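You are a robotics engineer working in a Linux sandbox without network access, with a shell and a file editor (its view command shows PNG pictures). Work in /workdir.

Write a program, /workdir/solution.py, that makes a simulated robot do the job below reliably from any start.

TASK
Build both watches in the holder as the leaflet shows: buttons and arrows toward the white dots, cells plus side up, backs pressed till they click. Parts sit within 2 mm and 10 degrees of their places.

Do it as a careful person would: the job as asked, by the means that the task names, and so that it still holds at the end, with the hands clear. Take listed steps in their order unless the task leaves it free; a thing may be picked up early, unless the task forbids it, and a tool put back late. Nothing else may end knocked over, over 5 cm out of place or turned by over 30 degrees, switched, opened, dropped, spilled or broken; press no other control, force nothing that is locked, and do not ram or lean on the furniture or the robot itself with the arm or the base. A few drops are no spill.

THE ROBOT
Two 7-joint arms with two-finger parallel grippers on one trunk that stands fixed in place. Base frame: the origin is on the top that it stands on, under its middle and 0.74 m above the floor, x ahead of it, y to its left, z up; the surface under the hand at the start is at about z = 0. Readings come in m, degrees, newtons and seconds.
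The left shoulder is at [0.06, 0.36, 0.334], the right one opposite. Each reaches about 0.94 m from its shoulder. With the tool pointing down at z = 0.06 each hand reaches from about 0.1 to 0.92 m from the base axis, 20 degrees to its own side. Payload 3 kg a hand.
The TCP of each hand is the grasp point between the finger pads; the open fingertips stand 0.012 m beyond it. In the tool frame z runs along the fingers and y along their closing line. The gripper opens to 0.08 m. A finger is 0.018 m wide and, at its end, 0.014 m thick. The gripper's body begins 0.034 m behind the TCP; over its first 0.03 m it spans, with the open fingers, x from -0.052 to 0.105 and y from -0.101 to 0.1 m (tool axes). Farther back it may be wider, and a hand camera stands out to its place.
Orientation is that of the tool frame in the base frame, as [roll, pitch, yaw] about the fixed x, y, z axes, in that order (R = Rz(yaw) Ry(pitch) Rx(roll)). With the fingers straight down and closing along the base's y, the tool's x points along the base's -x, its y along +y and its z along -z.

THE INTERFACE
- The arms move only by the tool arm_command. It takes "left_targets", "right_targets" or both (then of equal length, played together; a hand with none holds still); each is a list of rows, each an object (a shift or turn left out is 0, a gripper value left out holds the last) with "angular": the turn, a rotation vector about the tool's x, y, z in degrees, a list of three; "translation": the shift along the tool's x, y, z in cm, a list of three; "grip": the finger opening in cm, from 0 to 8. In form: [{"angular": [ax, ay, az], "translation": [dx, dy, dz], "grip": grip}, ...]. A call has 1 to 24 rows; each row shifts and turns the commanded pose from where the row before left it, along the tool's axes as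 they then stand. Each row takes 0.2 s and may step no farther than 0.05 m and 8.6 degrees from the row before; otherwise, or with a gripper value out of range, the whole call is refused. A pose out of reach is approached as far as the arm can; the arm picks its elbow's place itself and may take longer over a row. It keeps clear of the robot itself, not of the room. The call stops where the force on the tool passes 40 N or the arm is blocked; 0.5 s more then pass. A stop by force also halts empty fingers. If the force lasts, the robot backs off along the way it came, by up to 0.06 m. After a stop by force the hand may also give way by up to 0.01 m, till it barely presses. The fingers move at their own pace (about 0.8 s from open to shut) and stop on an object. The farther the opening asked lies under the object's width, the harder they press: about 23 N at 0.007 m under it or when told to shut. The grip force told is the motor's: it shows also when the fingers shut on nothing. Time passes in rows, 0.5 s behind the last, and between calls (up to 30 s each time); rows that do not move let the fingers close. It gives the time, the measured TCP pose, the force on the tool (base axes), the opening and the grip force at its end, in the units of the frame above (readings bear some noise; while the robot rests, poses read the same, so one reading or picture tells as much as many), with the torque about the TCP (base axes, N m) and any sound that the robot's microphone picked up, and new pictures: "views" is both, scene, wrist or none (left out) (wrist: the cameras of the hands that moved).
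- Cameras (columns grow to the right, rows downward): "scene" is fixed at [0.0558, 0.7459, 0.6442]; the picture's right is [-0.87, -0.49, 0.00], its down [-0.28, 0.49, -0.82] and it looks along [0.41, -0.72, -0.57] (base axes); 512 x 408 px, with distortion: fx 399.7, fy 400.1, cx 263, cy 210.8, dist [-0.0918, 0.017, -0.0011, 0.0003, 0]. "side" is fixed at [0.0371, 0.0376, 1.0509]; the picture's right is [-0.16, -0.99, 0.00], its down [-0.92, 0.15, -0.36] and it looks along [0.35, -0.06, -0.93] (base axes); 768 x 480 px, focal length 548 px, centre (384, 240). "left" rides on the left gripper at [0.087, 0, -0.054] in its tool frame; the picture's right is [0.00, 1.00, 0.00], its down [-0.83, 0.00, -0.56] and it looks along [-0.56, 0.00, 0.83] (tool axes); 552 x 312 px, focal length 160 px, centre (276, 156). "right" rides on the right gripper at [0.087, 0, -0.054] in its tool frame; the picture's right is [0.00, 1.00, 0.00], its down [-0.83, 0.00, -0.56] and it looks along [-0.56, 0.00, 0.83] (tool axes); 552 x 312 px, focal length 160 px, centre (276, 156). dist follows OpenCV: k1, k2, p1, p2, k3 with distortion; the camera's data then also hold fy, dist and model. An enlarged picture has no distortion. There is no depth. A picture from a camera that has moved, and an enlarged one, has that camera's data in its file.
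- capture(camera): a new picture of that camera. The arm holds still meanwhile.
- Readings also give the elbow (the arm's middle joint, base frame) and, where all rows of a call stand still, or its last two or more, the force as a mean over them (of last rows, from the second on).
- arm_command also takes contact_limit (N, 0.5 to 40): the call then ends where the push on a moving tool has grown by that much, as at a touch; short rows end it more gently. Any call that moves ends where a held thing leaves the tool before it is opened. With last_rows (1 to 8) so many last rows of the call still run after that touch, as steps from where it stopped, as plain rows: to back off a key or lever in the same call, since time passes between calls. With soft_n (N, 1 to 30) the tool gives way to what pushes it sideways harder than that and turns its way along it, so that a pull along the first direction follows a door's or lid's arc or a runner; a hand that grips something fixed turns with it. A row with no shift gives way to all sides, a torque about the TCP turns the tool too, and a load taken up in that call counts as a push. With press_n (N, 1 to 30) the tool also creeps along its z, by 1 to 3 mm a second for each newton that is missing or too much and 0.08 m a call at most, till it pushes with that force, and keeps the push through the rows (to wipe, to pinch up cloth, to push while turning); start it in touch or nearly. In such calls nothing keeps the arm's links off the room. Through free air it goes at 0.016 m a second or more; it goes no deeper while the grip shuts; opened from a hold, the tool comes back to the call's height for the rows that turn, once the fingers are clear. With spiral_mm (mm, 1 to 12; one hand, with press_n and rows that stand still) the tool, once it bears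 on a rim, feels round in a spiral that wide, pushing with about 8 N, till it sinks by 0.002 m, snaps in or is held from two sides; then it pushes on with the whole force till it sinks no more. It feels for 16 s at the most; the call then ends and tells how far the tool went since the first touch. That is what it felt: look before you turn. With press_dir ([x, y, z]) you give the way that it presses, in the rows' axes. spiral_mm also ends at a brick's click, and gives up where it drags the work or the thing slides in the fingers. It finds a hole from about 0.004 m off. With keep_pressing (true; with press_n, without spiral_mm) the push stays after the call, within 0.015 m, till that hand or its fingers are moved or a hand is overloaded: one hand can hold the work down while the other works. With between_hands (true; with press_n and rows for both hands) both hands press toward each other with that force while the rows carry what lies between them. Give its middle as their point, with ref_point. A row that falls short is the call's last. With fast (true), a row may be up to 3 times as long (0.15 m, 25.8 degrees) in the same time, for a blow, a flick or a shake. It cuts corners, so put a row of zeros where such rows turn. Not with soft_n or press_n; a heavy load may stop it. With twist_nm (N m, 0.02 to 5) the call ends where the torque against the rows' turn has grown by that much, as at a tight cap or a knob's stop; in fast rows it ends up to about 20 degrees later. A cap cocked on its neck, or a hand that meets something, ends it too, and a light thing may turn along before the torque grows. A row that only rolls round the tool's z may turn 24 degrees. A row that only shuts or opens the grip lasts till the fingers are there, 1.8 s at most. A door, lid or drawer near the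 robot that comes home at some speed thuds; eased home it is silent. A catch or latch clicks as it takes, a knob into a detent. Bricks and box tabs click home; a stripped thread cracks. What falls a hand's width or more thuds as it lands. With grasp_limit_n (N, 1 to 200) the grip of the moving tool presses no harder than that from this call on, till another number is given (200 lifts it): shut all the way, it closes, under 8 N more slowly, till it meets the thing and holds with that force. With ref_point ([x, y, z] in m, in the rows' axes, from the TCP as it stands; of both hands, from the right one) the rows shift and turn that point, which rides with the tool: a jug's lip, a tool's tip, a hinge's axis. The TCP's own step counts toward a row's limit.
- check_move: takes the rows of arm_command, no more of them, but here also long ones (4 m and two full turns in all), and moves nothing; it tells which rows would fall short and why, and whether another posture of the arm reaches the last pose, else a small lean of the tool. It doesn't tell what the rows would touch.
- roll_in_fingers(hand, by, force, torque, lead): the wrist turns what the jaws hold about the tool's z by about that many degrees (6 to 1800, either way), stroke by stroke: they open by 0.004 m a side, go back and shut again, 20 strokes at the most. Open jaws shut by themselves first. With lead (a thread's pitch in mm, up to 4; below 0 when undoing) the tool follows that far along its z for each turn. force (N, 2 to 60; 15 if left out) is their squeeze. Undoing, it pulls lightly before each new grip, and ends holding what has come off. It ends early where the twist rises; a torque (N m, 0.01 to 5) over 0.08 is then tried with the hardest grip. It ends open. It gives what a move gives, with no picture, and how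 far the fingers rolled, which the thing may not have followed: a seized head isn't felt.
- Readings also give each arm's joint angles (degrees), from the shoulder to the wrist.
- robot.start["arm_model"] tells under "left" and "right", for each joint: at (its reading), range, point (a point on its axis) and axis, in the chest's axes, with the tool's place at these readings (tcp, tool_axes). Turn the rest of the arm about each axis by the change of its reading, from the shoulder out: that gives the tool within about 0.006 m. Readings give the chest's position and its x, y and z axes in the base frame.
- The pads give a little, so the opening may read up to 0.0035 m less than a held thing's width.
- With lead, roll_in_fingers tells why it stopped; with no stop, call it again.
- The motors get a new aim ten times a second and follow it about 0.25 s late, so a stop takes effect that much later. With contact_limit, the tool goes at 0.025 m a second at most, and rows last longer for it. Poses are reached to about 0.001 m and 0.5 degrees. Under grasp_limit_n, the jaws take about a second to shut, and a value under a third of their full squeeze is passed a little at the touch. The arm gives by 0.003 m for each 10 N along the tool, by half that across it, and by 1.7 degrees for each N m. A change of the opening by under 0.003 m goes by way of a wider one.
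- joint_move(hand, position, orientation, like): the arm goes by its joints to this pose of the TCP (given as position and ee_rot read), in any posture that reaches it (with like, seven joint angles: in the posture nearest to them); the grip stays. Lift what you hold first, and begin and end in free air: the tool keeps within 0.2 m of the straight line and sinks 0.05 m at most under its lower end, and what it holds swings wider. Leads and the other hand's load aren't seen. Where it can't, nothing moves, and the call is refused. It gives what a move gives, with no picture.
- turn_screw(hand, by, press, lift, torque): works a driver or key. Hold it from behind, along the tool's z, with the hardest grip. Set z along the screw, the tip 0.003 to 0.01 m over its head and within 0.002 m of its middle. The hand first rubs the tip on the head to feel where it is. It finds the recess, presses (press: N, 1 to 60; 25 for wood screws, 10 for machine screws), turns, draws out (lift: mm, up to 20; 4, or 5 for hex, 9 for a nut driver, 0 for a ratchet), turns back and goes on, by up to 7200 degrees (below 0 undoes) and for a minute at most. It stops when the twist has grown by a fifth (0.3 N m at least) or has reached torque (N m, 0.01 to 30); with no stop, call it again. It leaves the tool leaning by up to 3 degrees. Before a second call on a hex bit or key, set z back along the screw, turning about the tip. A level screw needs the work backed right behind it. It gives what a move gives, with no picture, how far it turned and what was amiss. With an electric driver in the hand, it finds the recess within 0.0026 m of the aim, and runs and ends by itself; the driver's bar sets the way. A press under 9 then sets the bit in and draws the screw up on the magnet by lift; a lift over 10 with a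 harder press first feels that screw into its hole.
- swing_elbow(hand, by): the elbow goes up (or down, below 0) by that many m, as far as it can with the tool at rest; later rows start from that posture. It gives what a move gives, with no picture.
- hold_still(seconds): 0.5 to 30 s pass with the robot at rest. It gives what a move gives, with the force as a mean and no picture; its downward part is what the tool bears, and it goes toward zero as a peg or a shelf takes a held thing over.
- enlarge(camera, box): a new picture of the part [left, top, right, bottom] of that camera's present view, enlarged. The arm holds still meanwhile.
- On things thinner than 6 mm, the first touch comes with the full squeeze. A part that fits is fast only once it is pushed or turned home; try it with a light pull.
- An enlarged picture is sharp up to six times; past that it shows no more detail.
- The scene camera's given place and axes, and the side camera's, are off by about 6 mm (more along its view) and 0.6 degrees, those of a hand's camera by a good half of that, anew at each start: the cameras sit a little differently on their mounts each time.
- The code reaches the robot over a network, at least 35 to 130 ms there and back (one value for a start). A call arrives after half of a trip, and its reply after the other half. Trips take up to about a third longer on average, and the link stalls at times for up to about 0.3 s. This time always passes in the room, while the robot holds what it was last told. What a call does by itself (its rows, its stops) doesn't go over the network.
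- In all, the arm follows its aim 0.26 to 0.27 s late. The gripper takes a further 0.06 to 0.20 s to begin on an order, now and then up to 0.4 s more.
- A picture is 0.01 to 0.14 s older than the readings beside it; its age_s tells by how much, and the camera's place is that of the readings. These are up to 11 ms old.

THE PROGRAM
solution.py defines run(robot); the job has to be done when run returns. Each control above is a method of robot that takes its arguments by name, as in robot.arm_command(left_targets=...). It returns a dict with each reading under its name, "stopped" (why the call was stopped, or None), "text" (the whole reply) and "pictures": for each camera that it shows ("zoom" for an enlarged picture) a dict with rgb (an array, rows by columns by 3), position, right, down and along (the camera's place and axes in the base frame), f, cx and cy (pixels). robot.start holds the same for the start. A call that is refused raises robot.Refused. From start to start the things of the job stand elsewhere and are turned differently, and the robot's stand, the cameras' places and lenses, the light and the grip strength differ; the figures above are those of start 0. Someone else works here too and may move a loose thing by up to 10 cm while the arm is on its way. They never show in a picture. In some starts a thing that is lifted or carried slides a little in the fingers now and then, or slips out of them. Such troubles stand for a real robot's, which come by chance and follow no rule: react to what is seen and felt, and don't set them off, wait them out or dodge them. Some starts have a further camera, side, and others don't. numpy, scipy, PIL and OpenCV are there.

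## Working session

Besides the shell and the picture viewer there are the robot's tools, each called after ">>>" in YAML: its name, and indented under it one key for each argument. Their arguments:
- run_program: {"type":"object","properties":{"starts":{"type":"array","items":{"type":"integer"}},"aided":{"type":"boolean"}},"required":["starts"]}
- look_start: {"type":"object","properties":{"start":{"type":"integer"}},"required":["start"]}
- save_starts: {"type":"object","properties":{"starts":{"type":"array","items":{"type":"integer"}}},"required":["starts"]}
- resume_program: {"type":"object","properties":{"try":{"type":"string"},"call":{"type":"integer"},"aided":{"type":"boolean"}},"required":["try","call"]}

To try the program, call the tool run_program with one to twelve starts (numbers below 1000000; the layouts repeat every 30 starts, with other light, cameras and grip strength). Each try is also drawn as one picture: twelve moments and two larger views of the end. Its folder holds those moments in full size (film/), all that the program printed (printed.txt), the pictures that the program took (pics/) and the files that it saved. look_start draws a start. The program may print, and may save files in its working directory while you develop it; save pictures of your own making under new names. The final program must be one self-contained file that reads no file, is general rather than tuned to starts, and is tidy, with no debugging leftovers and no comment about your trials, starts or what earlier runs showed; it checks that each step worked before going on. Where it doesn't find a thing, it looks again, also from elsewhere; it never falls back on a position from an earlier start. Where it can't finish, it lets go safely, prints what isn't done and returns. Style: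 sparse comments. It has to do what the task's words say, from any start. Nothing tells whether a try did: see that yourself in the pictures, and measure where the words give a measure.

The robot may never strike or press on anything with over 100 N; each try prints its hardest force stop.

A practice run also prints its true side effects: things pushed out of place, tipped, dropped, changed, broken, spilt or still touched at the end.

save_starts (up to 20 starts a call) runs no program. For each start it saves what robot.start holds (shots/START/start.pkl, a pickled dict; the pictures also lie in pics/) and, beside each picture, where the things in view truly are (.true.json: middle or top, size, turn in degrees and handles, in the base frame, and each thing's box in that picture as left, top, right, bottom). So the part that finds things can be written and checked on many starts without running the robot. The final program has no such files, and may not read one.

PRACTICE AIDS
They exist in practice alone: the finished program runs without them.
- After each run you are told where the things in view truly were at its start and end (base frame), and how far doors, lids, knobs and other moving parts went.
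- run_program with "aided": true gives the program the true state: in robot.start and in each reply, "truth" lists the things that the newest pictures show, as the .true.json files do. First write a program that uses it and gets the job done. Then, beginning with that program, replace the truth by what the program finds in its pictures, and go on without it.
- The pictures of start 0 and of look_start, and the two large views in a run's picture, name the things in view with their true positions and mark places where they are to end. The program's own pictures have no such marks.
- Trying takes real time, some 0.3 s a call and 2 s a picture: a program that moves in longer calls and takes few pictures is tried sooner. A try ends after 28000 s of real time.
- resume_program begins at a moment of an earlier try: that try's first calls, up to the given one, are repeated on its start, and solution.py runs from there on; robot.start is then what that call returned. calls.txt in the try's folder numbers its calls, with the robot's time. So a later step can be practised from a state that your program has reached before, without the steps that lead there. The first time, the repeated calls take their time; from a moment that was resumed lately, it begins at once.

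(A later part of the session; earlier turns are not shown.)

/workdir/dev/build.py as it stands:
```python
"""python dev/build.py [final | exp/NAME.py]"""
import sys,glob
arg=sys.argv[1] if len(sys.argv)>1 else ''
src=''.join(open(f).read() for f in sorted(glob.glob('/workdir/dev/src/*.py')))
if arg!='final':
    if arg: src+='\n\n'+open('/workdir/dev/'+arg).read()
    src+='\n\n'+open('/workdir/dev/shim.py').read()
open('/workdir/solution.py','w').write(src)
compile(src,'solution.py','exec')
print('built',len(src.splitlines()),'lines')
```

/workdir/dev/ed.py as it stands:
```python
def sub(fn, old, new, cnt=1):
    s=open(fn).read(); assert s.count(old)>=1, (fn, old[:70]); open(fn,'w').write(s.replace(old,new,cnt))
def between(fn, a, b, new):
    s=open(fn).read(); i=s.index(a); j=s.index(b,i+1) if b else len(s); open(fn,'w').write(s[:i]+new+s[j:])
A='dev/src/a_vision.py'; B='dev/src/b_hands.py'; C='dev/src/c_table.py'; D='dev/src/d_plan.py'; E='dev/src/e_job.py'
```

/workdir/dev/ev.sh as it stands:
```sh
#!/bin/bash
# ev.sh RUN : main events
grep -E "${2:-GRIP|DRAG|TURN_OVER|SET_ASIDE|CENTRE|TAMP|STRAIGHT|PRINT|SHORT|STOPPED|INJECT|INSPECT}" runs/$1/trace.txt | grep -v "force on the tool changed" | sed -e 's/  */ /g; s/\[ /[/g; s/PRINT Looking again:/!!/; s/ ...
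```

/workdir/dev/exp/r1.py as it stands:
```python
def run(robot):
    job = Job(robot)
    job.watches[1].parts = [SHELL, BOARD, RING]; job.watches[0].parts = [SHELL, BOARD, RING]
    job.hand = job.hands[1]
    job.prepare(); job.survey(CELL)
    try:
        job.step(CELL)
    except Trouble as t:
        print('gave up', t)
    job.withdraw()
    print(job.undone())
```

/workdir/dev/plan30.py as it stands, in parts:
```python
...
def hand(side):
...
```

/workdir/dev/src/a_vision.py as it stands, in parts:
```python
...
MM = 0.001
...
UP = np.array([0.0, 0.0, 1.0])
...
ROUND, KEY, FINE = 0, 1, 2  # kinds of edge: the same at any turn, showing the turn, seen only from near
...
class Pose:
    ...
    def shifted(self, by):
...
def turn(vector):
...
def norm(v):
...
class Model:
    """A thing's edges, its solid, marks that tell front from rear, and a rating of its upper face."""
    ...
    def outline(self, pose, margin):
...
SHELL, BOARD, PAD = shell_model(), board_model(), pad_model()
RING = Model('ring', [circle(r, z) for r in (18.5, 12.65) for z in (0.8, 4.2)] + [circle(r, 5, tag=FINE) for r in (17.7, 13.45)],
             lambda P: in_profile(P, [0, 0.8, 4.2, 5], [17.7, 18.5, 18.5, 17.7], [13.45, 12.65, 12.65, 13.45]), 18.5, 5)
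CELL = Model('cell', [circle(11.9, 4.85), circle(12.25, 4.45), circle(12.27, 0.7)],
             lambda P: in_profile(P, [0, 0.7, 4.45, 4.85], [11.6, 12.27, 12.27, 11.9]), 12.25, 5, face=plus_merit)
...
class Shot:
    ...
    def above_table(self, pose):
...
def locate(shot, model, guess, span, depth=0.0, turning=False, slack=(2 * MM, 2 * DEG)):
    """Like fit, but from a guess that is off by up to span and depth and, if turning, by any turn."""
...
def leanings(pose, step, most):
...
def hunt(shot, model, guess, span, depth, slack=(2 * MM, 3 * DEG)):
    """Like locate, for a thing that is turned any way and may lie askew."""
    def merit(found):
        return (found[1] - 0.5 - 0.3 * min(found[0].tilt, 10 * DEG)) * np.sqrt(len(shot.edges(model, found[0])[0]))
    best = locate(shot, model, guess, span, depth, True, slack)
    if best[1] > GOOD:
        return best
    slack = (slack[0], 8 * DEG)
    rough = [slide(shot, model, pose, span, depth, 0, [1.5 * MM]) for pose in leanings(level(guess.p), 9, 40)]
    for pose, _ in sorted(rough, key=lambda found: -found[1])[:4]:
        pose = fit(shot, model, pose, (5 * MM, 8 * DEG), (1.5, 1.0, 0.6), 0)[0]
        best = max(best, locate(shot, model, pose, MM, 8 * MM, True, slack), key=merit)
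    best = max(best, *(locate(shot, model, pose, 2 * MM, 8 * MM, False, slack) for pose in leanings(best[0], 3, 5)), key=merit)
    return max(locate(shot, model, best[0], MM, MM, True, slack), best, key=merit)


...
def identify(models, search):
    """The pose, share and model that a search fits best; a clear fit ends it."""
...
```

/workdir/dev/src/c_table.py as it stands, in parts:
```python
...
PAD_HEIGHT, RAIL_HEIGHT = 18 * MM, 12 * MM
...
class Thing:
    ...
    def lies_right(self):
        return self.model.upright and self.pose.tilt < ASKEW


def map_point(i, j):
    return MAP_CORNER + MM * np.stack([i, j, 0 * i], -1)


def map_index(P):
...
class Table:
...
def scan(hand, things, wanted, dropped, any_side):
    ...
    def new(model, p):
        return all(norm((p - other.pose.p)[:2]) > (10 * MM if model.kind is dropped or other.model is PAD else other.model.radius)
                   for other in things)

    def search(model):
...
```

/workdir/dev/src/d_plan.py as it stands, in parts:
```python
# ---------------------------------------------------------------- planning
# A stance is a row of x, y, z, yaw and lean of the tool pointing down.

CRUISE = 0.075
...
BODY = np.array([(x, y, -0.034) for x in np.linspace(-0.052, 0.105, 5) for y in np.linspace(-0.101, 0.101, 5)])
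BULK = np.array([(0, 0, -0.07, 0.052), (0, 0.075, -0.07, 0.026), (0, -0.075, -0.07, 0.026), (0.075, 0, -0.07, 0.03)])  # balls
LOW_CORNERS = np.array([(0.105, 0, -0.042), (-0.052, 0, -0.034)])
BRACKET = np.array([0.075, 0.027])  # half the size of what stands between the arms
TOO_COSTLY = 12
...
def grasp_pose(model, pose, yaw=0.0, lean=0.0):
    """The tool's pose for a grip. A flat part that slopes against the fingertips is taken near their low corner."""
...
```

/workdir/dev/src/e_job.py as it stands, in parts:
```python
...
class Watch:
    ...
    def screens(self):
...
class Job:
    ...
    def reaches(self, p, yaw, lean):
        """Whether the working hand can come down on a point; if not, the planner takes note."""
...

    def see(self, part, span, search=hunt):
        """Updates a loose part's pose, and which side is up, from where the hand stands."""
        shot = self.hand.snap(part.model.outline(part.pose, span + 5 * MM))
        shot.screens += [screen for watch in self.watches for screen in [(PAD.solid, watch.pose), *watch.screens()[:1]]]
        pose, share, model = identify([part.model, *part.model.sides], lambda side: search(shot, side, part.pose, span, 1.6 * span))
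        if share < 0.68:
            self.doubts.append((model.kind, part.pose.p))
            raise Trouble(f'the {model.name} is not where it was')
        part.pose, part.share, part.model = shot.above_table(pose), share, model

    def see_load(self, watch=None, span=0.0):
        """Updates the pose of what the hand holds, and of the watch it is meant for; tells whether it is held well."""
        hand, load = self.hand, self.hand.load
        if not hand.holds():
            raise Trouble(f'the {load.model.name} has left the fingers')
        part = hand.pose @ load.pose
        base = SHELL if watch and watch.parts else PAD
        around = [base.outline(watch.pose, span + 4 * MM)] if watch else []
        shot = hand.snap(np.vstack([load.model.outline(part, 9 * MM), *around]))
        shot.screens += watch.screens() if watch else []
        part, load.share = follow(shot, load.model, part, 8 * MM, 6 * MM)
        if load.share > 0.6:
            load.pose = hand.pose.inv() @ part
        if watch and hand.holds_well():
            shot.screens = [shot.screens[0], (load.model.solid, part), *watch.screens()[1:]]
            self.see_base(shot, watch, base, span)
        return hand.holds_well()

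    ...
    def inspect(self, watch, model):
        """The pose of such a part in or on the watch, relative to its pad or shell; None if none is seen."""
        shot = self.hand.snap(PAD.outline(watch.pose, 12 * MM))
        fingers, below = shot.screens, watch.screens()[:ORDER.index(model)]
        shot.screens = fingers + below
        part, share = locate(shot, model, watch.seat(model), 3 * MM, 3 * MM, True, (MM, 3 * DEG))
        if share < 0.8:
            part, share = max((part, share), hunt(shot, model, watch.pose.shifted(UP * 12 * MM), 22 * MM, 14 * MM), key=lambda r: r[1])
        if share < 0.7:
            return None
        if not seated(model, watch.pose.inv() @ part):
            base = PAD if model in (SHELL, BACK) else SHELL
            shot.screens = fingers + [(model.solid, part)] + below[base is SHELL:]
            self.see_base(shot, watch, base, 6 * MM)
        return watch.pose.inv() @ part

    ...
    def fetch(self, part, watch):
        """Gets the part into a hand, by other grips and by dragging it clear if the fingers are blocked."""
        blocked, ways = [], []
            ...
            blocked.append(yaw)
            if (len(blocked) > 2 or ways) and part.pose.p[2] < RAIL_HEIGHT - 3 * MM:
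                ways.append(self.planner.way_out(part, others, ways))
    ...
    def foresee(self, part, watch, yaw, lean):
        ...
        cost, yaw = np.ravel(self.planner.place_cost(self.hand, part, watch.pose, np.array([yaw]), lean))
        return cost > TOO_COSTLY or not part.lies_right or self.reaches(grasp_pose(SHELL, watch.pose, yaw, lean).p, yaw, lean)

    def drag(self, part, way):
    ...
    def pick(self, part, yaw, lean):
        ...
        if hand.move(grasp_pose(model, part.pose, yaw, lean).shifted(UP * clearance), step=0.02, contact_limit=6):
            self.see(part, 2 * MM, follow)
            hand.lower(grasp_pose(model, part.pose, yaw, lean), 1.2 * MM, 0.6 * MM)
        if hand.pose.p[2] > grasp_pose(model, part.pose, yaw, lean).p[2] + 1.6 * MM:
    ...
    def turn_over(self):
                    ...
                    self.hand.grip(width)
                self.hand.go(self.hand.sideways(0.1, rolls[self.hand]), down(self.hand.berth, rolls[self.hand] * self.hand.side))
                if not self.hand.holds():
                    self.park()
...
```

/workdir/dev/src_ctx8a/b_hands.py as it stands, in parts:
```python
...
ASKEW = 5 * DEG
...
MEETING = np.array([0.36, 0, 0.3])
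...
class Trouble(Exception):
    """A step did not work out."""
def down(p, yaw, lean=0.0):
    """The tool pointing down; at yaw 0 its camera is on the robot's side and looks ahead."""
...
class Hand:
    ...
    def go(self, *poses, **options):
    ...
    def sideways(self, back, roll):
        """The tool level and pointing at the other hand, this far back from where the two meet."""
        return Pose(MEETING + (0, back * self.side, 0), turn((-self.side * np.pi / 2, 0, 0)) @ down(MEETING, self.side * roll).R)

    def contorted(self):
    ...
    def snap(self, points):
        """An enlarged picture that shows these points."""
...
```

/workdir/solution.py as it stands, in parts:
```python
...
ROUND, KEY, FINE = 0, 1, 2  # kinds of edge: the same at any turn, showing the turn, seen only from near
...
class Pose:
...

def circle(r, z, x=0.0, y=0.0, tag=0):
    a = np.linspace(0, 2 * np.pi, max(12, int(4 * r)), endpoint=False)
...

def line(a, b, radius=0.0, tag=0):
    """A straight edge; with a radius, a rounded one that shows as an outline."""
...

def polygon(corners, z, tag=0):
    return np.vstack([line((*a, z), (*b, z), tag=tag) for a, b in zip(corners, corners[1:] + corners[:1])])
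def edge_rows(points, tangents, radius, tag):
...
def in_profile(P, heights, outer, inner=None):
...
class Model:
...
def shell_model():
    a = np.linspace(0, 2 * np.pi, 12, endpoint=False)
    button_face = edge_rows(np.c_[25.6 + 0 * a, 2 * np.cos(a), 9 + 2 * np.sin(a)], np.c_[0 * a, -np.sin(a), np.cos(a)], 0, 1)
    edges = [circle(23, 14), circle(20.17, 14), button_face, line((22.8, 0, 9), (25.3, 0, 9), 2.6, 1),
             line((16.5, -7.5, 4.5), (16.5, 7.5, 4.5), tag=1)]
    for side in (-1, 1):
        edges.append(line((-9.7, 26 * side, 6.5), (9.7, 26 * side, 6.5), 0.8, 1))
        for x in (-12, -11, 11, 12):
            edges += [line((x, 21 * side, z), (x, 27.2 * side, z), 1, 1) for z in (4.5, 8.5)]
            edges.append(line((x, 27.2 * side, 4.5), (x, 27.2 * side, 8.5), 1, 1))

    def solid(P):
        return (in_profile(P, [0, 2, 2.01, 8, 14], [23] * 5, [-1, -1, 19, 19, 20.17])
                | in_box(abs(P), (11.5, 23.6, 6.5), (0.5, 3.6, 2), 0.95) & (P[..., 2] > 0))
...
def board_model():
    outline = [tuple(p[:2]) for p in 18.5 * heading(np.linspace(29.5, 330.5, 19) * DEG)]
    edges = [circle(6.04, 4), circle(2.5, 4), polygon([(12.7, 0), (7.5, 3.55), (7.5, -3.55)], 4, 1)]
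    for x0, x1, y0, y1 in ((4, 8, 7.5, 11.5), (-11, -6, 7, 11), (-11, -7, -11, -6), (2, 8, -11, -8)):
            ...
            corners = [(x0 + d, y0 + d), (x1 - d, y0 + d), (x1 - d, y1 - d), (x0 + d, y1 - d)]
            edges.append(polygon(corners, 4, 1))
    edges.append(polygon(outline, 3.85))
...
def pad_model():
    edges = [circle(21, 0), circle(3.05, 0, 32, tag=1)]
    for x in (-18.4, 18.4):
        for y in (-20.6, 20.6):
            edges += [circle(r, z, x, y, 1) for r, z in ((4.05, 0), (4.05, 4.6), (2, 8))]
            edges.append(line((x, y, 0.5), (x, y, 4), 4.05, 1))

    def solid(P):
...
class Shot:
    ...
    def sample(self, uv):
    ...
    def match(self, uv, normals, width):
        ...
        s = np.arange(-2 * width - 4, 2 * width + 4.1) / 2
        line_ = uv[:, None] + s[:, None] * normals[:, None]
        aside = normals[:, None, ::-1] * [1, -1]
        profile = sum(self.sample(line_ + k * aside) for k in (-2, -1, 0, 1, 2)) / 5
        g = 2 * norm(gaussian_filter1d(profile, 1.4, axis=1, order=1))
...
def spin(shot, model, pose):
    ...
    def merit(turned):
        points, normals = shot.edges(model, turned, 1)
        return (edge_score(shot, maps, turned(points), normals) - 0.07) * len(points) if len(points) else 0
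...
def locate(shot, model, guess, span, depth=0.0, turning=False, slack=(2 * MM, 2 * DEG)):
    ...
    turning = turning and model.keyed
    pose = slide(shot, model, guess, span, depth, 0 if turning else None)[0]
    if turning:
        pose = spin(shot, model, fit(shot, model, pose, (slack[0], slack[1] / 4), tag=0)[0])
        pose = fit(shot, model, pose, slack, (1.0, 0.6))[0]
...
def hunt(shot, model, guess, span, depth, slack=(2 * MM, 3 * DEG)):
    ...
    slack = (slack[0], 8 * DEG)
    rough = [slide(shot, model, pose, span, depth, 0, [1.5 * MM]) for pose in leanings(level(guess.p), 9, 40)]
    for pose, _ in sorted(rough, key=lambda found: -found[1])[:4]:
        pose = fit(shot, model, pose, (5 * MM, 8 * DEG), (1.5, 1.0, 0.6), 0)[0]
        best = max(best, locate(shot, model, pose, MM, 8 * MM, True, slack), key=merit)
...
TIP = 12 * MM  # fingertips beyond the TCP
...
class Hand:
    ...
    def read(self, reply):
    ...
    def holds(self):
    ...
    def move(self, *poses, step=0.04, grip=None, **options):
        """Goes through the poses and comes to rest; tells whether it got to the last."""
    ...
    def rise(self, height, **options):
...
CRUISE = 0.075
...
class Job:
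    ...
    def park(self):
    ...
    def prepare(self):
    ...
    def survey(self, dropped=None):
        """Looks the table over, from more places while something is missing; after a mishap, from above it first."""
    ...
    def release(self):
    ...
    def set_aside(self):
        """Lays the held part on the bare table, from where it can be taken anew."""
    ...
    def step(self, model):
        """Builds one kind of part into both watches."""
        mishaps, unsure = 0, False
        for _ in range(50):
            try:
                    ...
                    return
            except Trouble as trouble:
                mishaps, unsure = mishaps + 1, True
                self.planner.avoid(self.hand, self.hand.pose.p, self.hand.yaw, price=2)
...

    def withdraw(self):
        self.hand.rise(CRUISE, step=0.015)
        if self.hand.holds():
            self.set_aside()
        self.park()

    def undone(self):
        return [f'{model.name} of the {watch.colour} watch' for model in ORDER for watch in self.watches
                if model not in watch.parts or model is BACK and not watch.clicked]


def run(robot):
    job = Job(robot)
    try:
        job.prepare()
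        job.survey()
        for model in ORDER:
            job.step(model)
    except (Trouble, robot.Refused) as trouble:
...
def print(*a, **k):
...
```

```bash
cd /workdir; W=150 dev/ev.sh 032_start53 | head -70; grep -n "see<" runs/032_start53/trace.txt | sed -e 's/  */ /g' | cut -c1-130 | head -40
```

```text
 758.0 c39 GRIP cell [292. -86.3 0. ] y-0.0 t[-0.2 -0.3] cost 2.7 right yaw 95 lean 0
 772.2 c45 !! the cell is not where it was.
 796.5 c78 GRIP cell [292.2 -86.6 0. ] y0.0 t[-0.1 0.1] cost 3.1 left yaw -85 lean 0
 811.2 c80 STRAIGHTEN right [350.2 -567.1 333.1] [-41.3 -34.7 5.4 151.6 3.3 62.9 -38.3]
 820.2 c86 !! the cell is not where it was.
 829.4 c99 SHORT ['left hand would fall short: row 2 (row 2: joint 1 at its end (1 is at the shoulder); short by 0.028 m and 0.0 degrees; another post
 849.0 c119 GRIP cell [290.8 -86.6 0. ] y0.0 t[0. 0.] cost 4.6 left yaw -85 lean 0
 861.0 c125 !! the cell is not where it was.
 869.9 c137 SHORT ['left hand would fall short: row 2 (row 2: joint 1 at its end (1 is at the shoulder); short by 0.028 m and 0.0 degrees; another pos
 941.8 c199 INSPECT orange cell seated None
 946.9 c202 INSPECT teal cell seated None
 946.9 c202 GRIP cell [277.1 -221.6 0. ] y0.0 t[-0.3 0.7] cost 0.3 left yaw -5 lean 0
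 987.4 c228 INSPECT orange cell [-1.7 0.4 3.9] y0.0 t[0.5 -0.4] seated True
 987.4 c228 GRIP cell [290.7 -86.5 0. ] y0.0 t[0. -0.] cost 5.4 right yaw 95 lean 0
1003.2 c235 !! the cell is not where it was.
1081.8 c308 INSPECT teal cell seated None
1081.8 c308 GRIP cell [292.2 -86.6 0. ] y0.0 t[0. -0.] cost 7.2 right yaw 75 lean 0
1096.1 c313 STOPPED row 3 (right hand): the force on the tool passed its limit at 40 N (the readings are from after the stop)
1097.5 c314 GRIP cell [292.6 -86.4 -0. ] y-0.0 t[0.2 -0.3] cost 7.5 right yaw 95 lean 0
1105.9 c320 !! the cell is not where it was.
1166.5 c384 GRIP cell_u [351.1 178.9 39.7] y-6.3 t[21.8 20.4] cost 0.3 left yaw 45 lean 0
1176.2 c387 !! the cell is not where it was.
1252.0 c459 INSPECT teal cell seated None
1252.0 c459 GRIP cell_u [348.7 175.3 46.8] y-7.5 t[19.1 24. ] cost 0.3 right yaw 50 lean 0
1257.4 c462 !! the cell is not where it was.
1310.9 c510 STRAIGHTEN right [355.1 -563.9 329.3] [-40.6 -34. 5.5 151.7 3.7 62.2 -37.8]
1340.3 c539 INSPECT teal cell seated None
1340.3 c539 GRIP cell_u [351.1 178.8 38.9] y-7.4 t[21.6 21. ] cost 0.6 right yaw 225 lean 0
1350.4 c543 !! the cell is not where it was.
1430.5 c617 INSPECT teal cell seated None
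1430.5 c617 !! a cell is missing.
1497.0 c690 INSPECT teal cell seated None
1497.0 c690 !! a cell is missing.
1569.8 c765 INSPECT teal cell seated None
1569.8 c765 !! a cell is missing.
1641.5 c841 INSPECT teal cell seated None
1641.5 c841 PRINT gave up a cell is missing
1649.8 c843 PRINT ['cell of the teal watch', 'back of the orange watch', 'back of the teal watch']
1649.8 c843 PRINT mishaps 11
1649.8 c843 PRINT sim 1649.8 real 1182 cpu 401 calls 843 pictures 579
47: 772.2 c45 #29 see<pick cell [292.3 -86.6 0.1] y0.4 t[-0.1 0.3] 0.66 moved [-0.3 0.2 0.1]
48: 772.2 c45 #29 see<pick cell_u [292.3 -83.9 -0.8] y-0.3 t[ 1.4 10.7] 0.16 moved [-0.4 2.9 -0.8]
78: 820.2 c86 #56 see<pick cell [294. -84.8 0.9] y0.0 t[ 0.1 -0.2] -0.35 moved [1.6 1.5 1. ]
79: 820.2 c86 #56 see<pick cell_u [291.5 -83.9 1.9] y0.0 t[ 0.1 -0.2] -0.35 moved [-0.9 2.4 2.1]
107: 861.0 c125 #81 see<pick cell [292. -88.7 1.8] y0.0 t[-3.1 -1. ] 0.15 moved [-0.4 -3.9 -0. ]
108: 861.0 c125 #81 see<pick cell_u [289.9 -86.8 2.8] y-0.2 t[ -3.2 -16.7] 0.19 moved [-2.5 -2. 0.9]
176: 964.8 c210 #137 see<pick cell [ 278. -218.8 11.8] y-0.0 t[ 0.3 -0.1] 1.10 moved [ 0.2 0.2 -0.1]
216:1003.2 c235 #144 see<pick cell [292.7 -86.3 -0.1] y-0.0 t[-0.1 0.3] 0.64 moved [ 0.1 0.2 -0.1]
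217:1003.2 c235 #144 see<pick cell_u [292.6 -83.4 -1.1] y0.3 t[ 1.5 13.3] 0.14 moved [-0. 3.1 -1.1]
314:1105.9 c320 #200 see<pick cell [292.3 -86.2 -0.1] y0.0 t[-0.1 0.2] 0.65 moved [-0.3 -0.3 0.8]
315:1105.9 c320 #200 see<pick cell_u [292.4 -86.3 0.3] y-0.0 t[0.2 2.1] 0.12 moved [-0.2 -0.4 1.1]
```

```bash
cd /workdir; python dev/lv.py 032_start53 2 0.8 28 29 56 81 >/dev/null; echo ok
```

```text
ok
```

View /workdir/view/a.png

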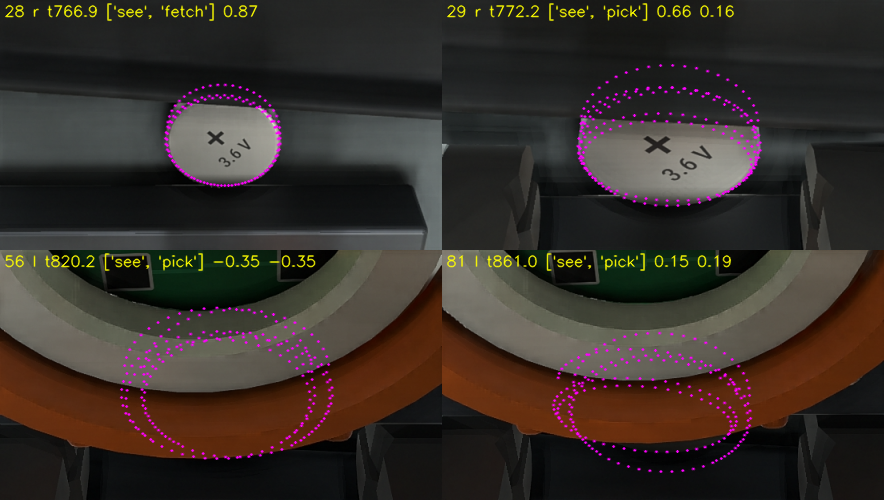

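```bash
cd /workdir; python - <<'EOF'
import sys; sys.path.insert(0,'dev')
from ed import *
between(E, '''    def see(self, part, span, search=hunt):''', '''    def see_load(''', '''    def see(self, part, span, search=hunt, may_hide=False):
        """Updates a loose part's pose, and which side is up, from where the hand stands."""
        shot = self.hand.snap(part.model.outline(part.pose, span + 5 * MM))
        shot.screens += [screen for watch in self.watches for screen in [(PAD.solid, watch.pose), *watch.screens()[:1]]]
        pose, share, model = identify([part.model, *part.model.sides], lambda side: search(shot, side, part.pose, span, 1.6 * span))
        if share > 0.68:
            part.pose, part.share, part.model = shot.above_table(pose), share, model
        elif not may_hide:
            self.doubts.append((model.kind, part.pose.p))
            raise Trouble(f'the {model.name} is not where it was')

''')
sub(E, '''            self.see(part, 2 * MM, follow)
''', '''            self.see(part, 2 * MM, follow, may_hide=part.fallen)
''')
sub(E, '''            if (len(blocked) > 2 or ways) and part.pose.p[2] < RAIL_HEIGHT - 3 * MM:''', '''            if (len(blocked) > 2 or ways) and part.fallen:''')
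sub(C, '''        return self.model.upright and self.pose.tilt < ASKEW
''', '''        return self.model.upright and self.pose.tilt < ASKEW

    @property
    def fallen(self):
        """Whether it is a flat part down on the table, where other things may hide it and hem it in."""
        return self.model.kind is not SHELL and self.pose.p[2] < RAIL_HEIGHT - 3 * MM
''')
EOF
python dev/build.py exp/r1.py
```

```text
built 1563 lines
```

>>> resume_program:
  try: "030_start53"
  call: 656
  aided: true

```text
start 53: the program ran to its end; ended at 853 s after 101 calls; force stops 0; side effects: none; picture: runs/033_start53/film.png
truly, at the start (base frame, m): twin case holder middle [0.33, -0.033, 0.013], turned -175.0 degrees; teal watch shell middle [0.242, 0.122, 0.007], turned -136.0 degrees; green display board middle [0.406, -0.15, 0.014], turned -65.0 degrees; white spacer ring middle [0.34, -0.151, 0.015], turned -90.0 degrees; coin cell middle [0.278, -0.151, 0.015], turned -90.0 degrees; orange watch shell middle [0.452, 0.353, 0.007], turned 139.0 degrees; green display board middle [0.406, -0.218, 0.014], turned -110.0 degrees; white spacer ring middle [0.34, -0.219, 0.015], turned -90.0 degrees; coin cell middle [0.278, -0.219, 0.015], turned -50.0 degrees; steel back cover middle [0.38, 0.2, 0.015], turned -102.0 degrees; steel back cover middle [0.286, 0.22, 0.015], turned -102.0 degrees; watch leaflet middle [0.606, -0.106, 0.133], turned -90.0 degrees; case tray middle [0.341, 0.245, 0.006], turned -102.0 degrees; movement tray middle [0.34, -0.185, 0.006], turned -90.0 degrees
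truly, at the end (base frame, m): twin case holder middle [0.33, -0.033, 0.013], turned -175.0 degrees; teal watch shell middle [0.374, -0.029, 0.025], turned -175.0 degrees; green display board middle [0.377, -0.029, 0.022], turned -176.0 degrees; white spacer ring middle [0.376, -0.029, 0.026], turned -103.0 degrees; coin cell middle [0.286, -0.037, 0.026], turned -130.0 degrees; orange watch shell middle [0.285, -0.036, 0.025], turned -173.0 degrees; white spacer ring middle [0.286, -0.037, 0.026], turned -90.0 degrees; coin cell middle [0.376, -0.029, 0.026], turned -50.0 degrees; steel back cover middle [0.38, 0.2, 0.015], turned -102.0 degrees; steel back cover middle [0.286, 0.22, 0.015], turned -102.0 degrees
['back of the orange watch', 'back of the teal watch']
mishaps 0
sim 853.3 real 113 cpu 18 calls 101 pictures 43
```

```bash
cd /workdir; python - <<'EOF'
import sys; sys.path.insert(0,'dev')
from ed import *
sub(A, 'def circle(r, z, x=0.0, y=0.0, tag=0):', 'def circle(r, z, x=0.0, y=0.0, tag=ROUND):')
sub(A, 'def line(a, b, radius=0.0, tag=0):', 'def line(a, b, radius=0.0, tag=ROUND):')
sub(A, 'def polygon(corners, z, tag=0):', 'def polygon(corners, z, tag=ROUND):')
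between(A, '''    a = np.linspace(0, 2 * np.pi, 12, endpoint=False)
    button_face''', '''    def solid(P):
        return (in_profile(P, [0, 2, 2.01''', '''    a = np.linspace(0, 2 * np.pi, 12, endpoint=False)
    button_rim = np.c_[25.6 + 0 * a, 2 * np.cos(a), 9 + 2 * np.sin(a)]
    edges = [circle(23, 14), circle(20.17, 14), edge_rows(button_rim, np.c_[0 * a, -np.sin(a), np.cos(a)], 0, KEY),
             line((22.8, 0, 9), (25.3, 0, 9), 2.6, KEY), line((16.5, -7.5, 4.5), (16.5, 7.5, 4.5), tag=KEY)]
    for side in (-1, 1):
        edges.append(line((-9.7, 26 * side, 6.5), (9.7, 26 * side, 6.5), 0.8, KEY))
        for x in (-12, -11, 11, 12):
            edges += [line((x, 21 * side, z), (x, 27.2 * side, z), 1, KEY) for z in (4.5, 8.5)]
            edges.append(line((x, 27.2 * side, 4.5), (x, 27.2 * side, 8.5), 1, KEY))

''')
sub(A, "(7.5, -3.55)], 4, 1)]", "(7.5, -3.55)], 4, KEY)]")
sub(A, "edges.append(polygon(corners, 4, 1))", "edges.append(polygon(corners, 4, KEY))")
sub(A, "circle(3.05, 0, 32, tag=1)]", "circle(3.05, 0, 32, tag=KEY)]")
sub(A, "circle(r, z, x, y, 1) for r, z", "circle(r, z, x, y, KEY) for r, z")
sub(A, "(x, y, 4), 4.05, 1))", "(x, y, 4), 4.05, KEY))")
sub(A, "shot.edges(model, turned, 1)", "shot.edges(model, turned, KEY)")
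sub(A, "span, depth, 0 if turning else None)", "span, depth, ROUND if turning else None)")
sub(A, "(slack[0], slack[1] / 4), tag=0)", "(slack[0], slack[1] / 4), tag=ROUND)")
sub(A, "span, depth, 0, [1.5 * MM])", "span, depth, ROUND, [1.5 * MM])")
sub(A, "(1.5, 1.0, 0.6), 0)[0]", "(1.5, 1.0, 0.6), ROUND)[0]")
sub(A, "        line_ = uv[:, None]", "        across = uv[:, None]")
sub(A, "self.sample(line_ + k * aside)", "self.sample(across + k * aside)")

# give-up path and first survey
sub(E, '''        mishaps, unsure = 0, False
''', '''        mishaps, unsure = 0, not self.holder_seen
''')
sub(E, '''            except Trouble as trouble:
                mishaps, unsure''', '''            except (Trouble, self.hand.robot.Refused) as trouble:
                mishaps, unsure''')
between(E, '''    def withdraw(self):''', '''    def undone(self):''', '''    def withdraw(self):
        """Puts down whatever is still held, in a free place or else where the hand is, and takes the hand away."""
        hand = self.hand
        hand.rise(CRUISE, step=0.015)
        if hand.holds():
            with suppress(Trouble):
                self.set_aside()
        if hand.holds():
            hand.move(Pose((*hand.pose.p[:2], TIP), hand.aim.R), step=4 * MM, contact_limit=3)
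            self.release()
        self.park()

''')
sub(E, '''        job.prepare()
        job.survey()
''', '''        job.prepare()
        with suppress(Trouble):
            job.survey()
''')
EOF
python dev/build.py final
python - <<'EOF'
import ast,collections
src=open('/workdir/solution.py').read(); t=ast.parse(src)
used=collections.Counter()
for n in ast.walk(t):
    if isinstance(n,ast.Name) and isinstance(n.ctx,ast.Load): used[n.id]+=1
    if isinstance(n,ast.Attribute) and isinstance(n.ctx,ast.Load): used[n.attr]+=1
defs=set()
for n in ast.walk(t):
    if isinstance(n,(ast.FunctionDef,ast.ClassDef)): defs.add(n.name)
    if isinstance(n,ast.Name) and isinstance(n.ctx,ast.Store): defs.add(n.id)
    if isinstance(n,ast.Attribute) and isinstance(n.ctx,ast.Store): defs.add(n.attr)
    if isinstance(n,ast.alias): defs.add(n.asname or n.name)
print('unused',[d for d in defs if not used[d]])
for f in ast.walk(t):
    if isinstance(f,ast.FunctionDef):
        names={n.id for n in ast.walk(f) if isinstance(n,ast.Name) and isinstance(n.ctx,ast.Load)}
        st={n.id for n in ast.walk(f) if isinstance(n,ast.Name) and isinstance(n.ctx,ast.Store)}|{a.arg for a in f.args.args}
        u=st-names-{'self','_'}
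        if u: print(f.name,u)
for i,l in enumerate(src.splitlines(),1):
    if len(l)>125: print(i,len(l),l.strip()[:60])
EOF
```

```text
built 1478 lines
unused ['__matmul__', '__init__', '_', '__call__', 'run']
212 129 RING = Model('ring', [circle(r, z) for r in (18.5, 12.65) fo
408 127 best = max(best, *(locate(shot, model, pose, 2 * MM, 8 * MM,
549 129 return Pose(MEETING + (0, back * self.side, 0), turn((-self.
730 130 return all(norm((p - other.pose.p)[:2]) > (10 * MM if model.
757 126 BULK = np.array([(0, 0, -0.07, 0.052), (0, 0.075, -0.07, 0.0
1102 132 pose, share, model = identify([part.model, *part.model.sides
1142 135 part, share = max((part, share), hunt(shot, model, watch.pos
1183 126 return cost > TOO_COSTLY or not part.lies_right or self.reac
1306 129 self.hand.go(self.hand.sideways(0.1, rolls[self.hand]), down
```

```bash
cd /workdir; python - <<'EOF'
import sys; sys.path.insert(0,'dev')
from ed import *
sub(A, '''RING = Model('ring', [circle(r, z) for r in (18.5, 12.65) for z in (0.8, 4.2)] + [circle(r, 5, tag=FINE) for r in (17.7, 13.45)],
''', '''RING = Model('ring', [circle(r, z) for r in (18.5, 12.65) for z in (0.8, 4.2)]
             + [circle(r, 5, tag=FINE) for r in (17.7, 13.45)],
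''')
sub(A, '''    best = max(best, *(locate(shot, model, pose, 2 * MM, 8 * MM, False, slack) for pose in leanings(best[0], 3, 5)), key=merit)
''', '''    for pose in leanings(best[0], 3, 5):
        best = max(best, locate(shot, model, pose, 2 * MM, 8 * MM, False, slack), key=merit)
''')
sub(B, '''        return Pose(MEETING + (0, back * self.side, 0), turn((-self.side * np.pi / 2, 0, 0)) @ down(MEETING, self.side * roll).R)
''', '''        R = turn((-self.side * np.pi / 2, 0, 0)) @ down(MEETING, self.side * roll).R
        return Pose(MEETING + (0, back * self.side, 0), R)
''')
sub(C, '''        return all(norm((p - other.pose.p)[:2]) > (10 * MM if model.kind is dropped or other.model is PAD else other.model.radius)
                   for other in things)
''', '''        gaps = [10 * MM if model.kind is dropped or other.model is PAD else other.model.radius for other in things]
        return all(norm((p - other.pose.p)[:2]) > gap for other, gap in zip(things, gaps))
''')
sub(D, '''BULK = np.array([(0, 0, -0.07, 0.052), (0, 0.075, -0.07, 0.026), (0, -0.075, -0.07, 0.026), (0.075, 0, -0.07, 0.03)])  # balls
''', '''BALLS = np.array([(0, 0, -0.07, 0.052), (0, 0.075, -0.07, 0.026), (0, -0.075, -0.07, 0.026), (0.075, 0, -0.07, 0.03)])
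''')
s=open(D).read().replace('BULK','BALLS'); open(D,'w').write(s)
sub(D, '''# A stance is a row of x, y, z, yaw and lean of the tool pointing down.
''', '''# A stance is a row of x, y, z, yaw and lean of the tool pointing down. BODY, BALLS (middle and radius) and
# LOW_CORNERS outline the hand in the tool frame.
''')
sub(E, '''        pose, share, model = identify([part.model, *part.model.sides], lambda side: search(shot, side, part.pose, span, 1.6 * span))
''', '''        pose, share, model = identify([part.model, *part.model.sides],
                                      lambda side: search(shot, side, part.pose, span, 1.6 * span))
''')
sub(E, '''            part, share = max((part, share), hunt(shot, model, watch.pose.shifted(UP * 12 * MM), 22 * MM, 14 * MM), key=lambda r: r[1])
''', '''            astray = hunt(shot, model, watch.pose.shifted(UP * 12 * MM), 22 * MM, 14 * MM)
            part, share = max((part, share), astray, key=lambda result: result[1])
''')
sub(E, '''        return cost > TOO_COSTLY or not part.lies_right or self.reaches(grasp_pose(SHELL, watch.pose, yaw, lean).p, yaw, lean)
''', '''        direct = cost <= TOO_COSTLY and part.lies_right
        return not direct or self.reaches(grasp_pose(SHELL, watch.pose, yaw, lean).p, yaw, lean)
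''')
sub(E, '''                self.hand.go(self.hand.sideways(0.1, rolls[self.hand]), down(self.hand.berth, rolls[self.hand] * self.hand.side))
''', '''                roll = rolls[self.hand]
                self.hand.go(self.hand.sideways(0.1, roll), down(self.hand.berth, roll * self.hand.side))
''')
EOF
python dev/build.py; awk 'length>125' dev/src/*.py | wc -l; cp -r dev/src dev/src_ctx8b
```

```text
built 1565 lines
0
```

>>> run_program:
  starts: [100,101,102,103,104,105,106,107]
  aided: true

```text
start 100: the program ran to its end; ended at 433 s after 335 calls; force stops 0; side effects: none; picture: runs/034_start100/film.png
truly, at the start (base frame, m): twin case holder middle [0.233, 0.066, 0.013], turned 58.0 degrees; teal watch shell middle [0.418, 0.344, 0.011], turned 44.0 degrees; green display board middle [0.406, -0.1, 0.014], turned -65.0 degrees; white spacer ring middle [0.34, -0.101, 0.015], turned -90.0 degrees; coin cell middle [0.278, -0.101, 0.015], turned -90.0 degrees; orange watch shell middle [0.187, 0.336, 0.007], turned 147.0 degrees; green display board middle [0.406, -0.168, 0.014], turned -110.0 degrees; white spacer ring middle [0.34, -0.169, 0.015], turned -90.0 degrees; coin cell middle [0.278, -0.169, 0.015], turned -50.0 degrees; steel back cover middle [0.401, 0.256, 0.015], turned -87.0 degrees; steel back cover middle [0.305, 0.252, 0.015], turned -87.0 degrees; watch leaflet middle [0.633, 0.113, 0.133], turned -96.0 degrees; movement tray middle [0.34, -0.135, 0.006], turned -90.0 degrees; case tray middle [0.351, 0.29, 0.006], turned -87.0 degrees
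truly, at the end (base frame, m): twin case holder middle [0.233, 0.066, 0.013], turned 58.0 degrees; teal watch shell middle [0.209, 0.029, 0.025], turned 59.0 degrees; green display board middle [0.208, 0.027, 0.022], turned 57.0 degrees; white spacer ring middle [0.209, 0.028, 0.026], turned -89.0 degrees; coin cell middle [0.209, 0.028, 0.026], turned -84.0 degrees; orange watch shell middle [0.258, 0.105, 0.025], turned 61.0 degrees; green display board middle [0.257, 0.103, 0.022], turned 61.0 degrees; white spacer ring middle [0.257, 0.104, 0.026], turned -90.0 degrees; coin cell middle [0.257, 0.104, 0.026], turned -50.0 degrees; steel back cover middle [0.209, 0.028, 0.033], turned -87.0 degrees; steel back cover middle [0.257, 0.104, 0.033], turned -87.0 degrees; case tray middle [0.351, 0.29, 0.006], turned -87.0 degrees
Both watches are built.
mishaps 0
sim 432.8 real 376 cpu 42 calls 335 pictures 104

start 101: the program ran to its end; ended at 417 s after 341 calls; force stops 0; side effects: none; picture: runs/034_start101/film.png
truly, at the start (base frame, m): twin case holder middle [0.255, 0.022, 0.013], turned -23.0 degrees; teal watch shell middle [0.421, 0.312, 0.011], turned 90.0 degrees; green display board middle [0.415, -0.153, 0.014], turned -68.0 degrees; white spacer ring middle [0.35, -0.151, 0.015], turned -93.0 degrees; coin cell middle [0.288, -0.148, 0.015], turned -93.0 degrees; orange watch shell middle [0.288, 0.305, 0.011], turned 69.0 degrees; green display board middle [0.413, -0.221, 0.014], turned -113.0 degrees; white spacer ring middle [0.346, -0.219, 0.015], turned -93.0 degrees; coin cell middle [0.284, -0.216, 0.015], turned -53.0 degrees; steel back cover middle [0.387, 0.216, 0.015], turned -86.0 degrees; steel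 back cover middle [0.292, 0.21, 0.015], turned -86.0 degrees; watch leaflet middle [0.641, 0.009, 0.133], turned -89.0 degrees; movement tray middle [0.348, -0.185, 0.006], turned -93.0 degrees
truly, at the end (base frame, m): twin case holder middle [0.255, 0.022, 0.013], turned -23.0 degrees; teal watch shell middle [0.214, 0.04, 0.025], turned -23.0 degrees; green display board middle [0.295, 0.005, 0.022], turned -23.0 degrees; white spacer ring middle [0.297, 0.005, 0.026], turned -93.0 degrees; coin cell middle [0.297, 0.005, 0.026], turned -92.0 degrees; orange watch shell middle [0.298, 0.004, 0.025], turned -23.0 degrees; green display board middle [0.211, 0.041, 0.022], turned -23.0 degrees; white spacer ring middle [0.212, 0.041, 0.026], turned -92.0 degrees; coin cell middle [0.213, 0.041, 0.026], turned -53.0 degrees; steel back cover middle [0.296, 0.005, 0.033], turned -86.0 degrees; steel back cover middle [0.213, 0.04, 0.033], turned -86.0 degrees
Both watches are built.
mishaps 0
sim 417.3 real 363 cpu 34 calls 341 pictures 108

start 102: the program ran to its end; ended at 381 s after 293 calls; force stops 0; side effects: none; picture: runs/034_start102/film.png
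truly, at the start (base frame, m): twin case holder middle [0.337, 0.079, 0.013], turned 82.0 degrees; teal watch shell middle [0.368, 0.334, 0.011], turned 15.0 degrees; green display board middle [0.356, -0.098, 0.014], turned -62.0 degrees; white spacer ring middle [0.29, -0.103, 0.015], turned -87.0 degrees; coin cell middle [0.228, -0.107, 0.015], turned -87.0 degrees; orange watch shell middle [0.179, 0.13, 0.007], turned -154.0 degrees; green display board middle [0.36, -0.166, 0.014], turned -107.0 degrees; white spacer ring middle [0.294, -0.171, 0.015], turned -87.0 degrees; coin cell middle [0.232, -0.174, 0.015], turned -47.0 degrees; steel back cover middle [0.35, 0.26, 0.015], turned -85.0 degrees; steel back cover middle [0.255, 0.252, 0.015], turned -85.0 degrees; watch leaflet middle [0.569, 0.141, 0.133], turned -87.0 degrees; movement tray middle [0.292, -0.137, 0.006], turned -87.0 degrees
truly, at the end (base frame, m): twin case holder middle [0.337, 0.079, 0.013], turned 82.0 degrees; teal watch shell middle [0.332, 0.036, 0.025], turned 82.0 degrees; green display board middle [0.331, 0.034, 0.022], turned 81.0 degrees; white spacer ring middle [0.331, 0.035, 0.026], turned -87.0 degrees; coin cell middle [0.331, 0.035, 0.026], turned -87.0 degrees; orange watch shell middle [0.343, 0.124, 0.025], turned 82.0 degrees; green display board middle [0.343, 0.122, 0.022], turned 83.0 degrees; white spacer ring middle [0.343, 0.123, 0.026], turned -85.0 degrees; coin cell middle [0.343, 0.123, 0.026], turned -46.0 degrees; steel back cover middle [0.343, 0.123, 0.033], turned -86.0 degrees; steel back cover middle [0.332, 0.035, 0.033], turned -85.0 degrees; case tray middle [0.3, 0.292, 0.006], turned -85.0 degrees
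Both watches are built.
mishaps 0
sim 381.3 real 337 cpu 32 calls 293 pictures 101

start 103: the program ran to its end; ended at 492 s after 392 calls; force stops 0; side effects: none; picture: runs/034_start103/film.png
truly, at the start (base frame, m): twin case holder middle [0.142, 0.034, 0.013], turned -82.0 degrees; teal watch shell middle [0.38, 0.123, 0.007], turned 83.0 degrees; green display board middle [0.361, -0.153, 0.014], turned -65.0 degrees; white spacer ring middle [0.295, -0.155, 0.015], turned -90.0 degrees; coin cell middle [0.233, -0.155, 0.015], turned -90.0 degrees; orange watch shell middle [0.282, 0.011, 0.007], turned 82.0 degrees; green display board middle [0.362, -0.221, 0.014], turned -110.0 degrees; white spacer ring middle [0.296, -0.223, 0.015], turned -90.0 degrees; coin cell middle [0.234, -0.223, 0.015], turned -50.0 degrees; steel back cover middle [0.338, 0.209, 0.015], turned -90.0 degrees; steel back cover middle [0.242, 0.209, 0.015], turned -90.0 degrees; watch leaflet middle [0.567, 0.002, 0.133], turned -84.0 degrees; movement tray middle [0.296, -0.189, 0.006], turned -90.0 degrees
truly, at the end (base frame, m): twin case holder middle [0.142, 0.034, 0.013], turned -82.0 degrees; teal watch shell middle [0.136, 0.077, 0.025], turned -82.0 degrees; green display board middle [0.146, -0.009, 0.022], turned -81.0 degrees; white spacer ring middle [0.146, -0.011, 0.026], turned -54.0 degrees; coin cell middle [0.146, -0.011, 0.026], turned -114.0 degrees; orange watch shell middle [0.147, -0.012, 0.025], turned -83.0 degrees; green display board middle [0.135, 0.079, 0.022], turned -79.0 degrees; white spacer ring middle [0.135, 0.078, 0.026], turned -86.0 degrees; coin cell middle [0.135, 0.078, 0.026], turned -68.0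 degrees; steel back cover middle [0.147, -0.01, 0.033], turned -94.0 degrees; steel back cover middle [0.136, 0.078, 0.033], turned -122.0 degrees
Both watches are built.
mishaps 0
sim 492.3 real 425 cpu 42 calls 392 pictures 113

start 104: the program ran to its end; ended at 501 s after 388 calls; force stops 0; side effects: none; picture: runs/034_start104/film.png
truly, at the start (base frame, m): twin case holder middle [0.219, 0.033, 0.013], turned -23.0 degrees; teal watch shell middle [0.419, -0.027, 0.007], turned -71.0 degrees; green display board middle [0.406, -0.15, 0.014], turned -65.0 degrees; white spacer ring middle [0.34, -0.151, 0.015], turned -90.0 degrees; coin cell middle [0.278, -0.151, 0.015], turned -90.0 degrees; orange watch shell middle [0.229, 0.395, 0.007], turned 162.0 degrees; green display board middle [0.406, -0.218, 0.014], turned -110.0 degrees; white spacer ring middle [0.34, -0.219, 0.015], turned -90.0 degrees; coin cell middle [0.278, -0.219, 0.015], turned -50.0 degrees; steel back cover middle [0.39, 0.206, 0.015], turned -88.0 degrees; steel back cover middle [0.294, 0.203, 0.015], turned -88.0 degrees; watch leaflet middle [0.631, 0.103, 0.133], turned -96.0 degrees; case tray middle [0.341, 0.24, 0.006], turned -88.0 degrees; movement tray middle [0.34, -0.185, 0.006], turned -90.0 degrees
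truly, at the end (base frame, m): twin case holder middle [0.219, 0.033, 0.013], turned -23.0 degrees; teal watch shell middle [0.18, 0.05, 0.025], turned -22.0 degrees; green display board middle [0.259, 0.017, 0.022], turned -21.0 degrees; white spacer ring middle [0.26, 0.016, 0.026], turned -91.0 degrees; coin cell middle [0.26, 0.016, 0.026], turned -90.0 degrees; orange watch shell middle [0.261, 0.016, 0.025], turned -22.0 degrees; green display board middle [0.177, 0.051, 0.022], turned -21.0 degrees; white spacer ring middle [0.178, 0.051, 0.026], turned -60.0 degrees; coin cell middle [0.178, 0.051, 0.026], turned -49.0 degrees; steel back cover middle [0.178, 0.051, 0.033], turned -88.0 degrees; steel back cover middle [0.26, 0.016, 0.033], turned -88.0 degrees
Both watches are built.
mishaps 0
sim 501.0 real 421 cpu 36 calls 388 pictures 112

start 105: the program ran to its end; ended at 403 s after 296 calls; force stops 0; side effects: none; picture: runs/034_start105/film.png
truly, at the start (base frame, m): twin case holder middle [0.22, -0.016, 0.013], turned -171.0 degrees; teal watch shell middle [0.368, 0.237, 0.011], turned -72.0 degrees; green display board middle [0.351, -0.198, 0.014], turned -63.0 degrees; white spacer ring middle [0.286, -0.201, 0.015], turned -88.0 degrees; coin cell middle [0.224, -0.203, 0.015], turned -88.0 degrees; orange watch shell middle [0.367, 0.018, 0.007], turned 65.0 degrees; green display board middle [0.354, -0.266, 0.014], turned -108.0 degrees; white spacer ring middle [0.288, -0.269, 0.015], turned -88.0 degrees; coin cell middle [0.226, -0.271, 0.015], turned -48.0 degrees; steel back cover middle [0.338, 0.159, 0.015], turned -90.0 degrees; steel back cover middle [0.242, 0.159, 0.015], turned -90.0 degrees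; watch leaflet middle [0.595, 0.043, 0.133], turned -86.0 degrees; movement tray middle [0.287, -0.235, 0.006], turned -88.0 degrees; case tray middle [0.29, 0.195, 0.006], turned -90.0 degrees
truly, at the end (base frame, m): twin case holder middle [0.22, -0.016, 0.013], turned -171.0 degrees; teal watch shell middle [0.262, -0.009, 0.025], turned -171.0 degrees; green display board middle [0.265, -0.009, 0.022], turned -172.0 degrees; white spacer ring middle [0.264, -0.009, 0.026], turned -88.0 degrees; coin cell middle [0.176, -0.023, 0.026], turned -128.0 degrees; orange watch shell middle [0.174, -0.023, 0.025], turned -171.0 degrees; green display board middle [0.177, -0.023, 0.022], turned -171.0 degrees; white spacer ring middle [0.175, -0.023, 0.026], turned -113.0 degrees; coin cell middle [0.265, -0.009, 0.026], turned -49.0 degrees; steel back cover middle [0.175, -0.023, 0.033], turned -90.0 degrees; steel back cover middle [0.264, -0.009, 0.033], turned -89.0 degrees
Both watches are built.
mishaps 0
sim 403.1 real 363 cpu 37 calls 296 pictures 102

start 106: the program ran to its end; ended at 437 s after 357 calls; force stops 0; side effects: none; picture: runs/034_start106/film.png
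truly, at the start (base frame, m): twin case holder middle [0.279, 0.05, 0.013], turned 147.0 degrees; teal watch shell middle [0.348, 0.457, 0.007], turned 132.0 degrees; green display board middle [0.406, -0.1, 0.014], turned -65.0 degrees; white spacer ring middle [0.34, -0.101, 0.015], turned -90.0 degrees; coin cell middle [0.278, -0.101, 0.015], turned -90.0 degrees; orange watch shell middle [0.428, 0.166, 0.007], turned 30.0 degrees; green display board middle [0.406, -0.168, 0.014], turned -110.0 degrees; white spacer ring middle [0.34, -0.169, 0.015], turned -90.0 degrees; coin cell middle [0.278, -0.169, 0.015], turned -50.0 degrees; steel back cover middle [0.388, 0.259, 0.015], turned -90.0 degrees; steel back cover middle [0.292, 0.259, 0.015], turned -90.0 degrees; watch leaflet middle [0.622, -0.017, 0.133], turned -102.0 degrees; movement tray middle [0.34, -0.135, 0.006], turned -90.0 degrees; case tray middle [0.34, 0.295, 0.006], turned -90.0 degrees
truly, at the end (base frame, m): twin case holder middle [0.279, 0.05, 0.013], turned 147.0 degrees; teal watch shell middle [0.315, 0.025, 0.025], turned 147.0 degrees; green display board middle [0.318, 0.024, 0.022], turned 148.0 degrees; white spacer ring middle [0.316, 0.025, 0.026], turned -90.0 degrees; coin cell middle [0.316, 0.025, 0.026], turned -90.0 degrees; orange watch shell middle [0.239, 0.075, 0.025], turned 147.0 degrees; green display board middle [0.241, 0.074, 0.022], turned 146.0 degrees; white spacer ring middle [0.24, 0.074, 0.026], turned -92.0 degrees; coin cell middle [0.24, 0.074, 0.026], turned -52.0 degrees; steel back cover middle [0.316, 0.025, 0.033], turned -90.0 degrees; steel back cover middle [0.241, 0.075, 0.033], turned -90.0 degrees; case tray middle [0.34, 0.295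, 0.006], turned -90.0 degrees
Both watches are built.
mishaps 0
sim 436.6 real 387 cpu 34 calls 357 pictures 105

start 107: the program ran to its end; ended at 552 s after 441 calls; force stops 0; side effects: none; picture: runs/034_start107/film.png
truly, at the start (base frame, m): twin case holder middle [0.341, -0.059, 0.013], turned 16.0 degrees; teal watch shell middle [0.254, 0.064, 0.007], turned -85.0 degrees; green display board middle [0.406, -0.2, 0.014], turned -65.0 degrees; white spacer ring middle [0.34, -0.201, 0.015], turned -90.0 degrees; coin cell middle [0.278, -0.201, 0.015], turned -90.0 degrees; orange watch shell middle [0.428, 0.313, 0.007], turned 175.0 degrees; green display board middle [0.407, -0.268, 0.014], turned -110.0 degrees; white spacer ring middle [0.34, -0.269, 0.015], turned -90.0 degrees; coin cell middle [0.278, -0.269, 0.015], turned -50.0 degrees; steel back cover middle [0.388, 0.159, 0.015], turned -90.0 degrees; steel back cover middle [0.292, 0.159, 0.015], turned -90.0 degrees; watch leaflet middle [0.607, -0.147, 0.133], turned -100.0 degrees; movement tray middle [0.34, -0.235, 0.006], turned -90.0 degrees; case tray middle [0.34, 0.195, 0.006], turned -90.0 degrees
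truly, at the end (base frame, m): twin case holder middle [0.341, -0.059, 0.013], turned 16.0 degrees; teal watch shell middle [0.3, -0.07, 0.025], turned 16.0 degrees; green display board middle [0.384, -0.046, 0.022], turned 14.0 degrees; white spacer ring middle [0.299, -0.071, 0.026], turned -90.0 degrees; coin cell middle [0.3, -0.07, 0.026], turned -90.0 degrees; orange watch shell middle [0.386, -0.045, 0.025], turned 16.0 degrees; green display board middle [0.298, -0.071, 0.022], turned 16.0 degrees; white spacer ring middle [0.385, -0.045, 0.026], turned -89.0 degrees; coin cell middle [0.386, -0.045, 0.026], turned -52.0 degrees; steel back cover middle [0.385, -0.046, 0.033], turned -90.0 degrees; steel back cover middle [0.299, -0.071, 0.033], turned -90.0 degrees
Both watches are built.
mishaps 2
sim 552.3 real 492 cpu 69 calls 441 pictures 164
```

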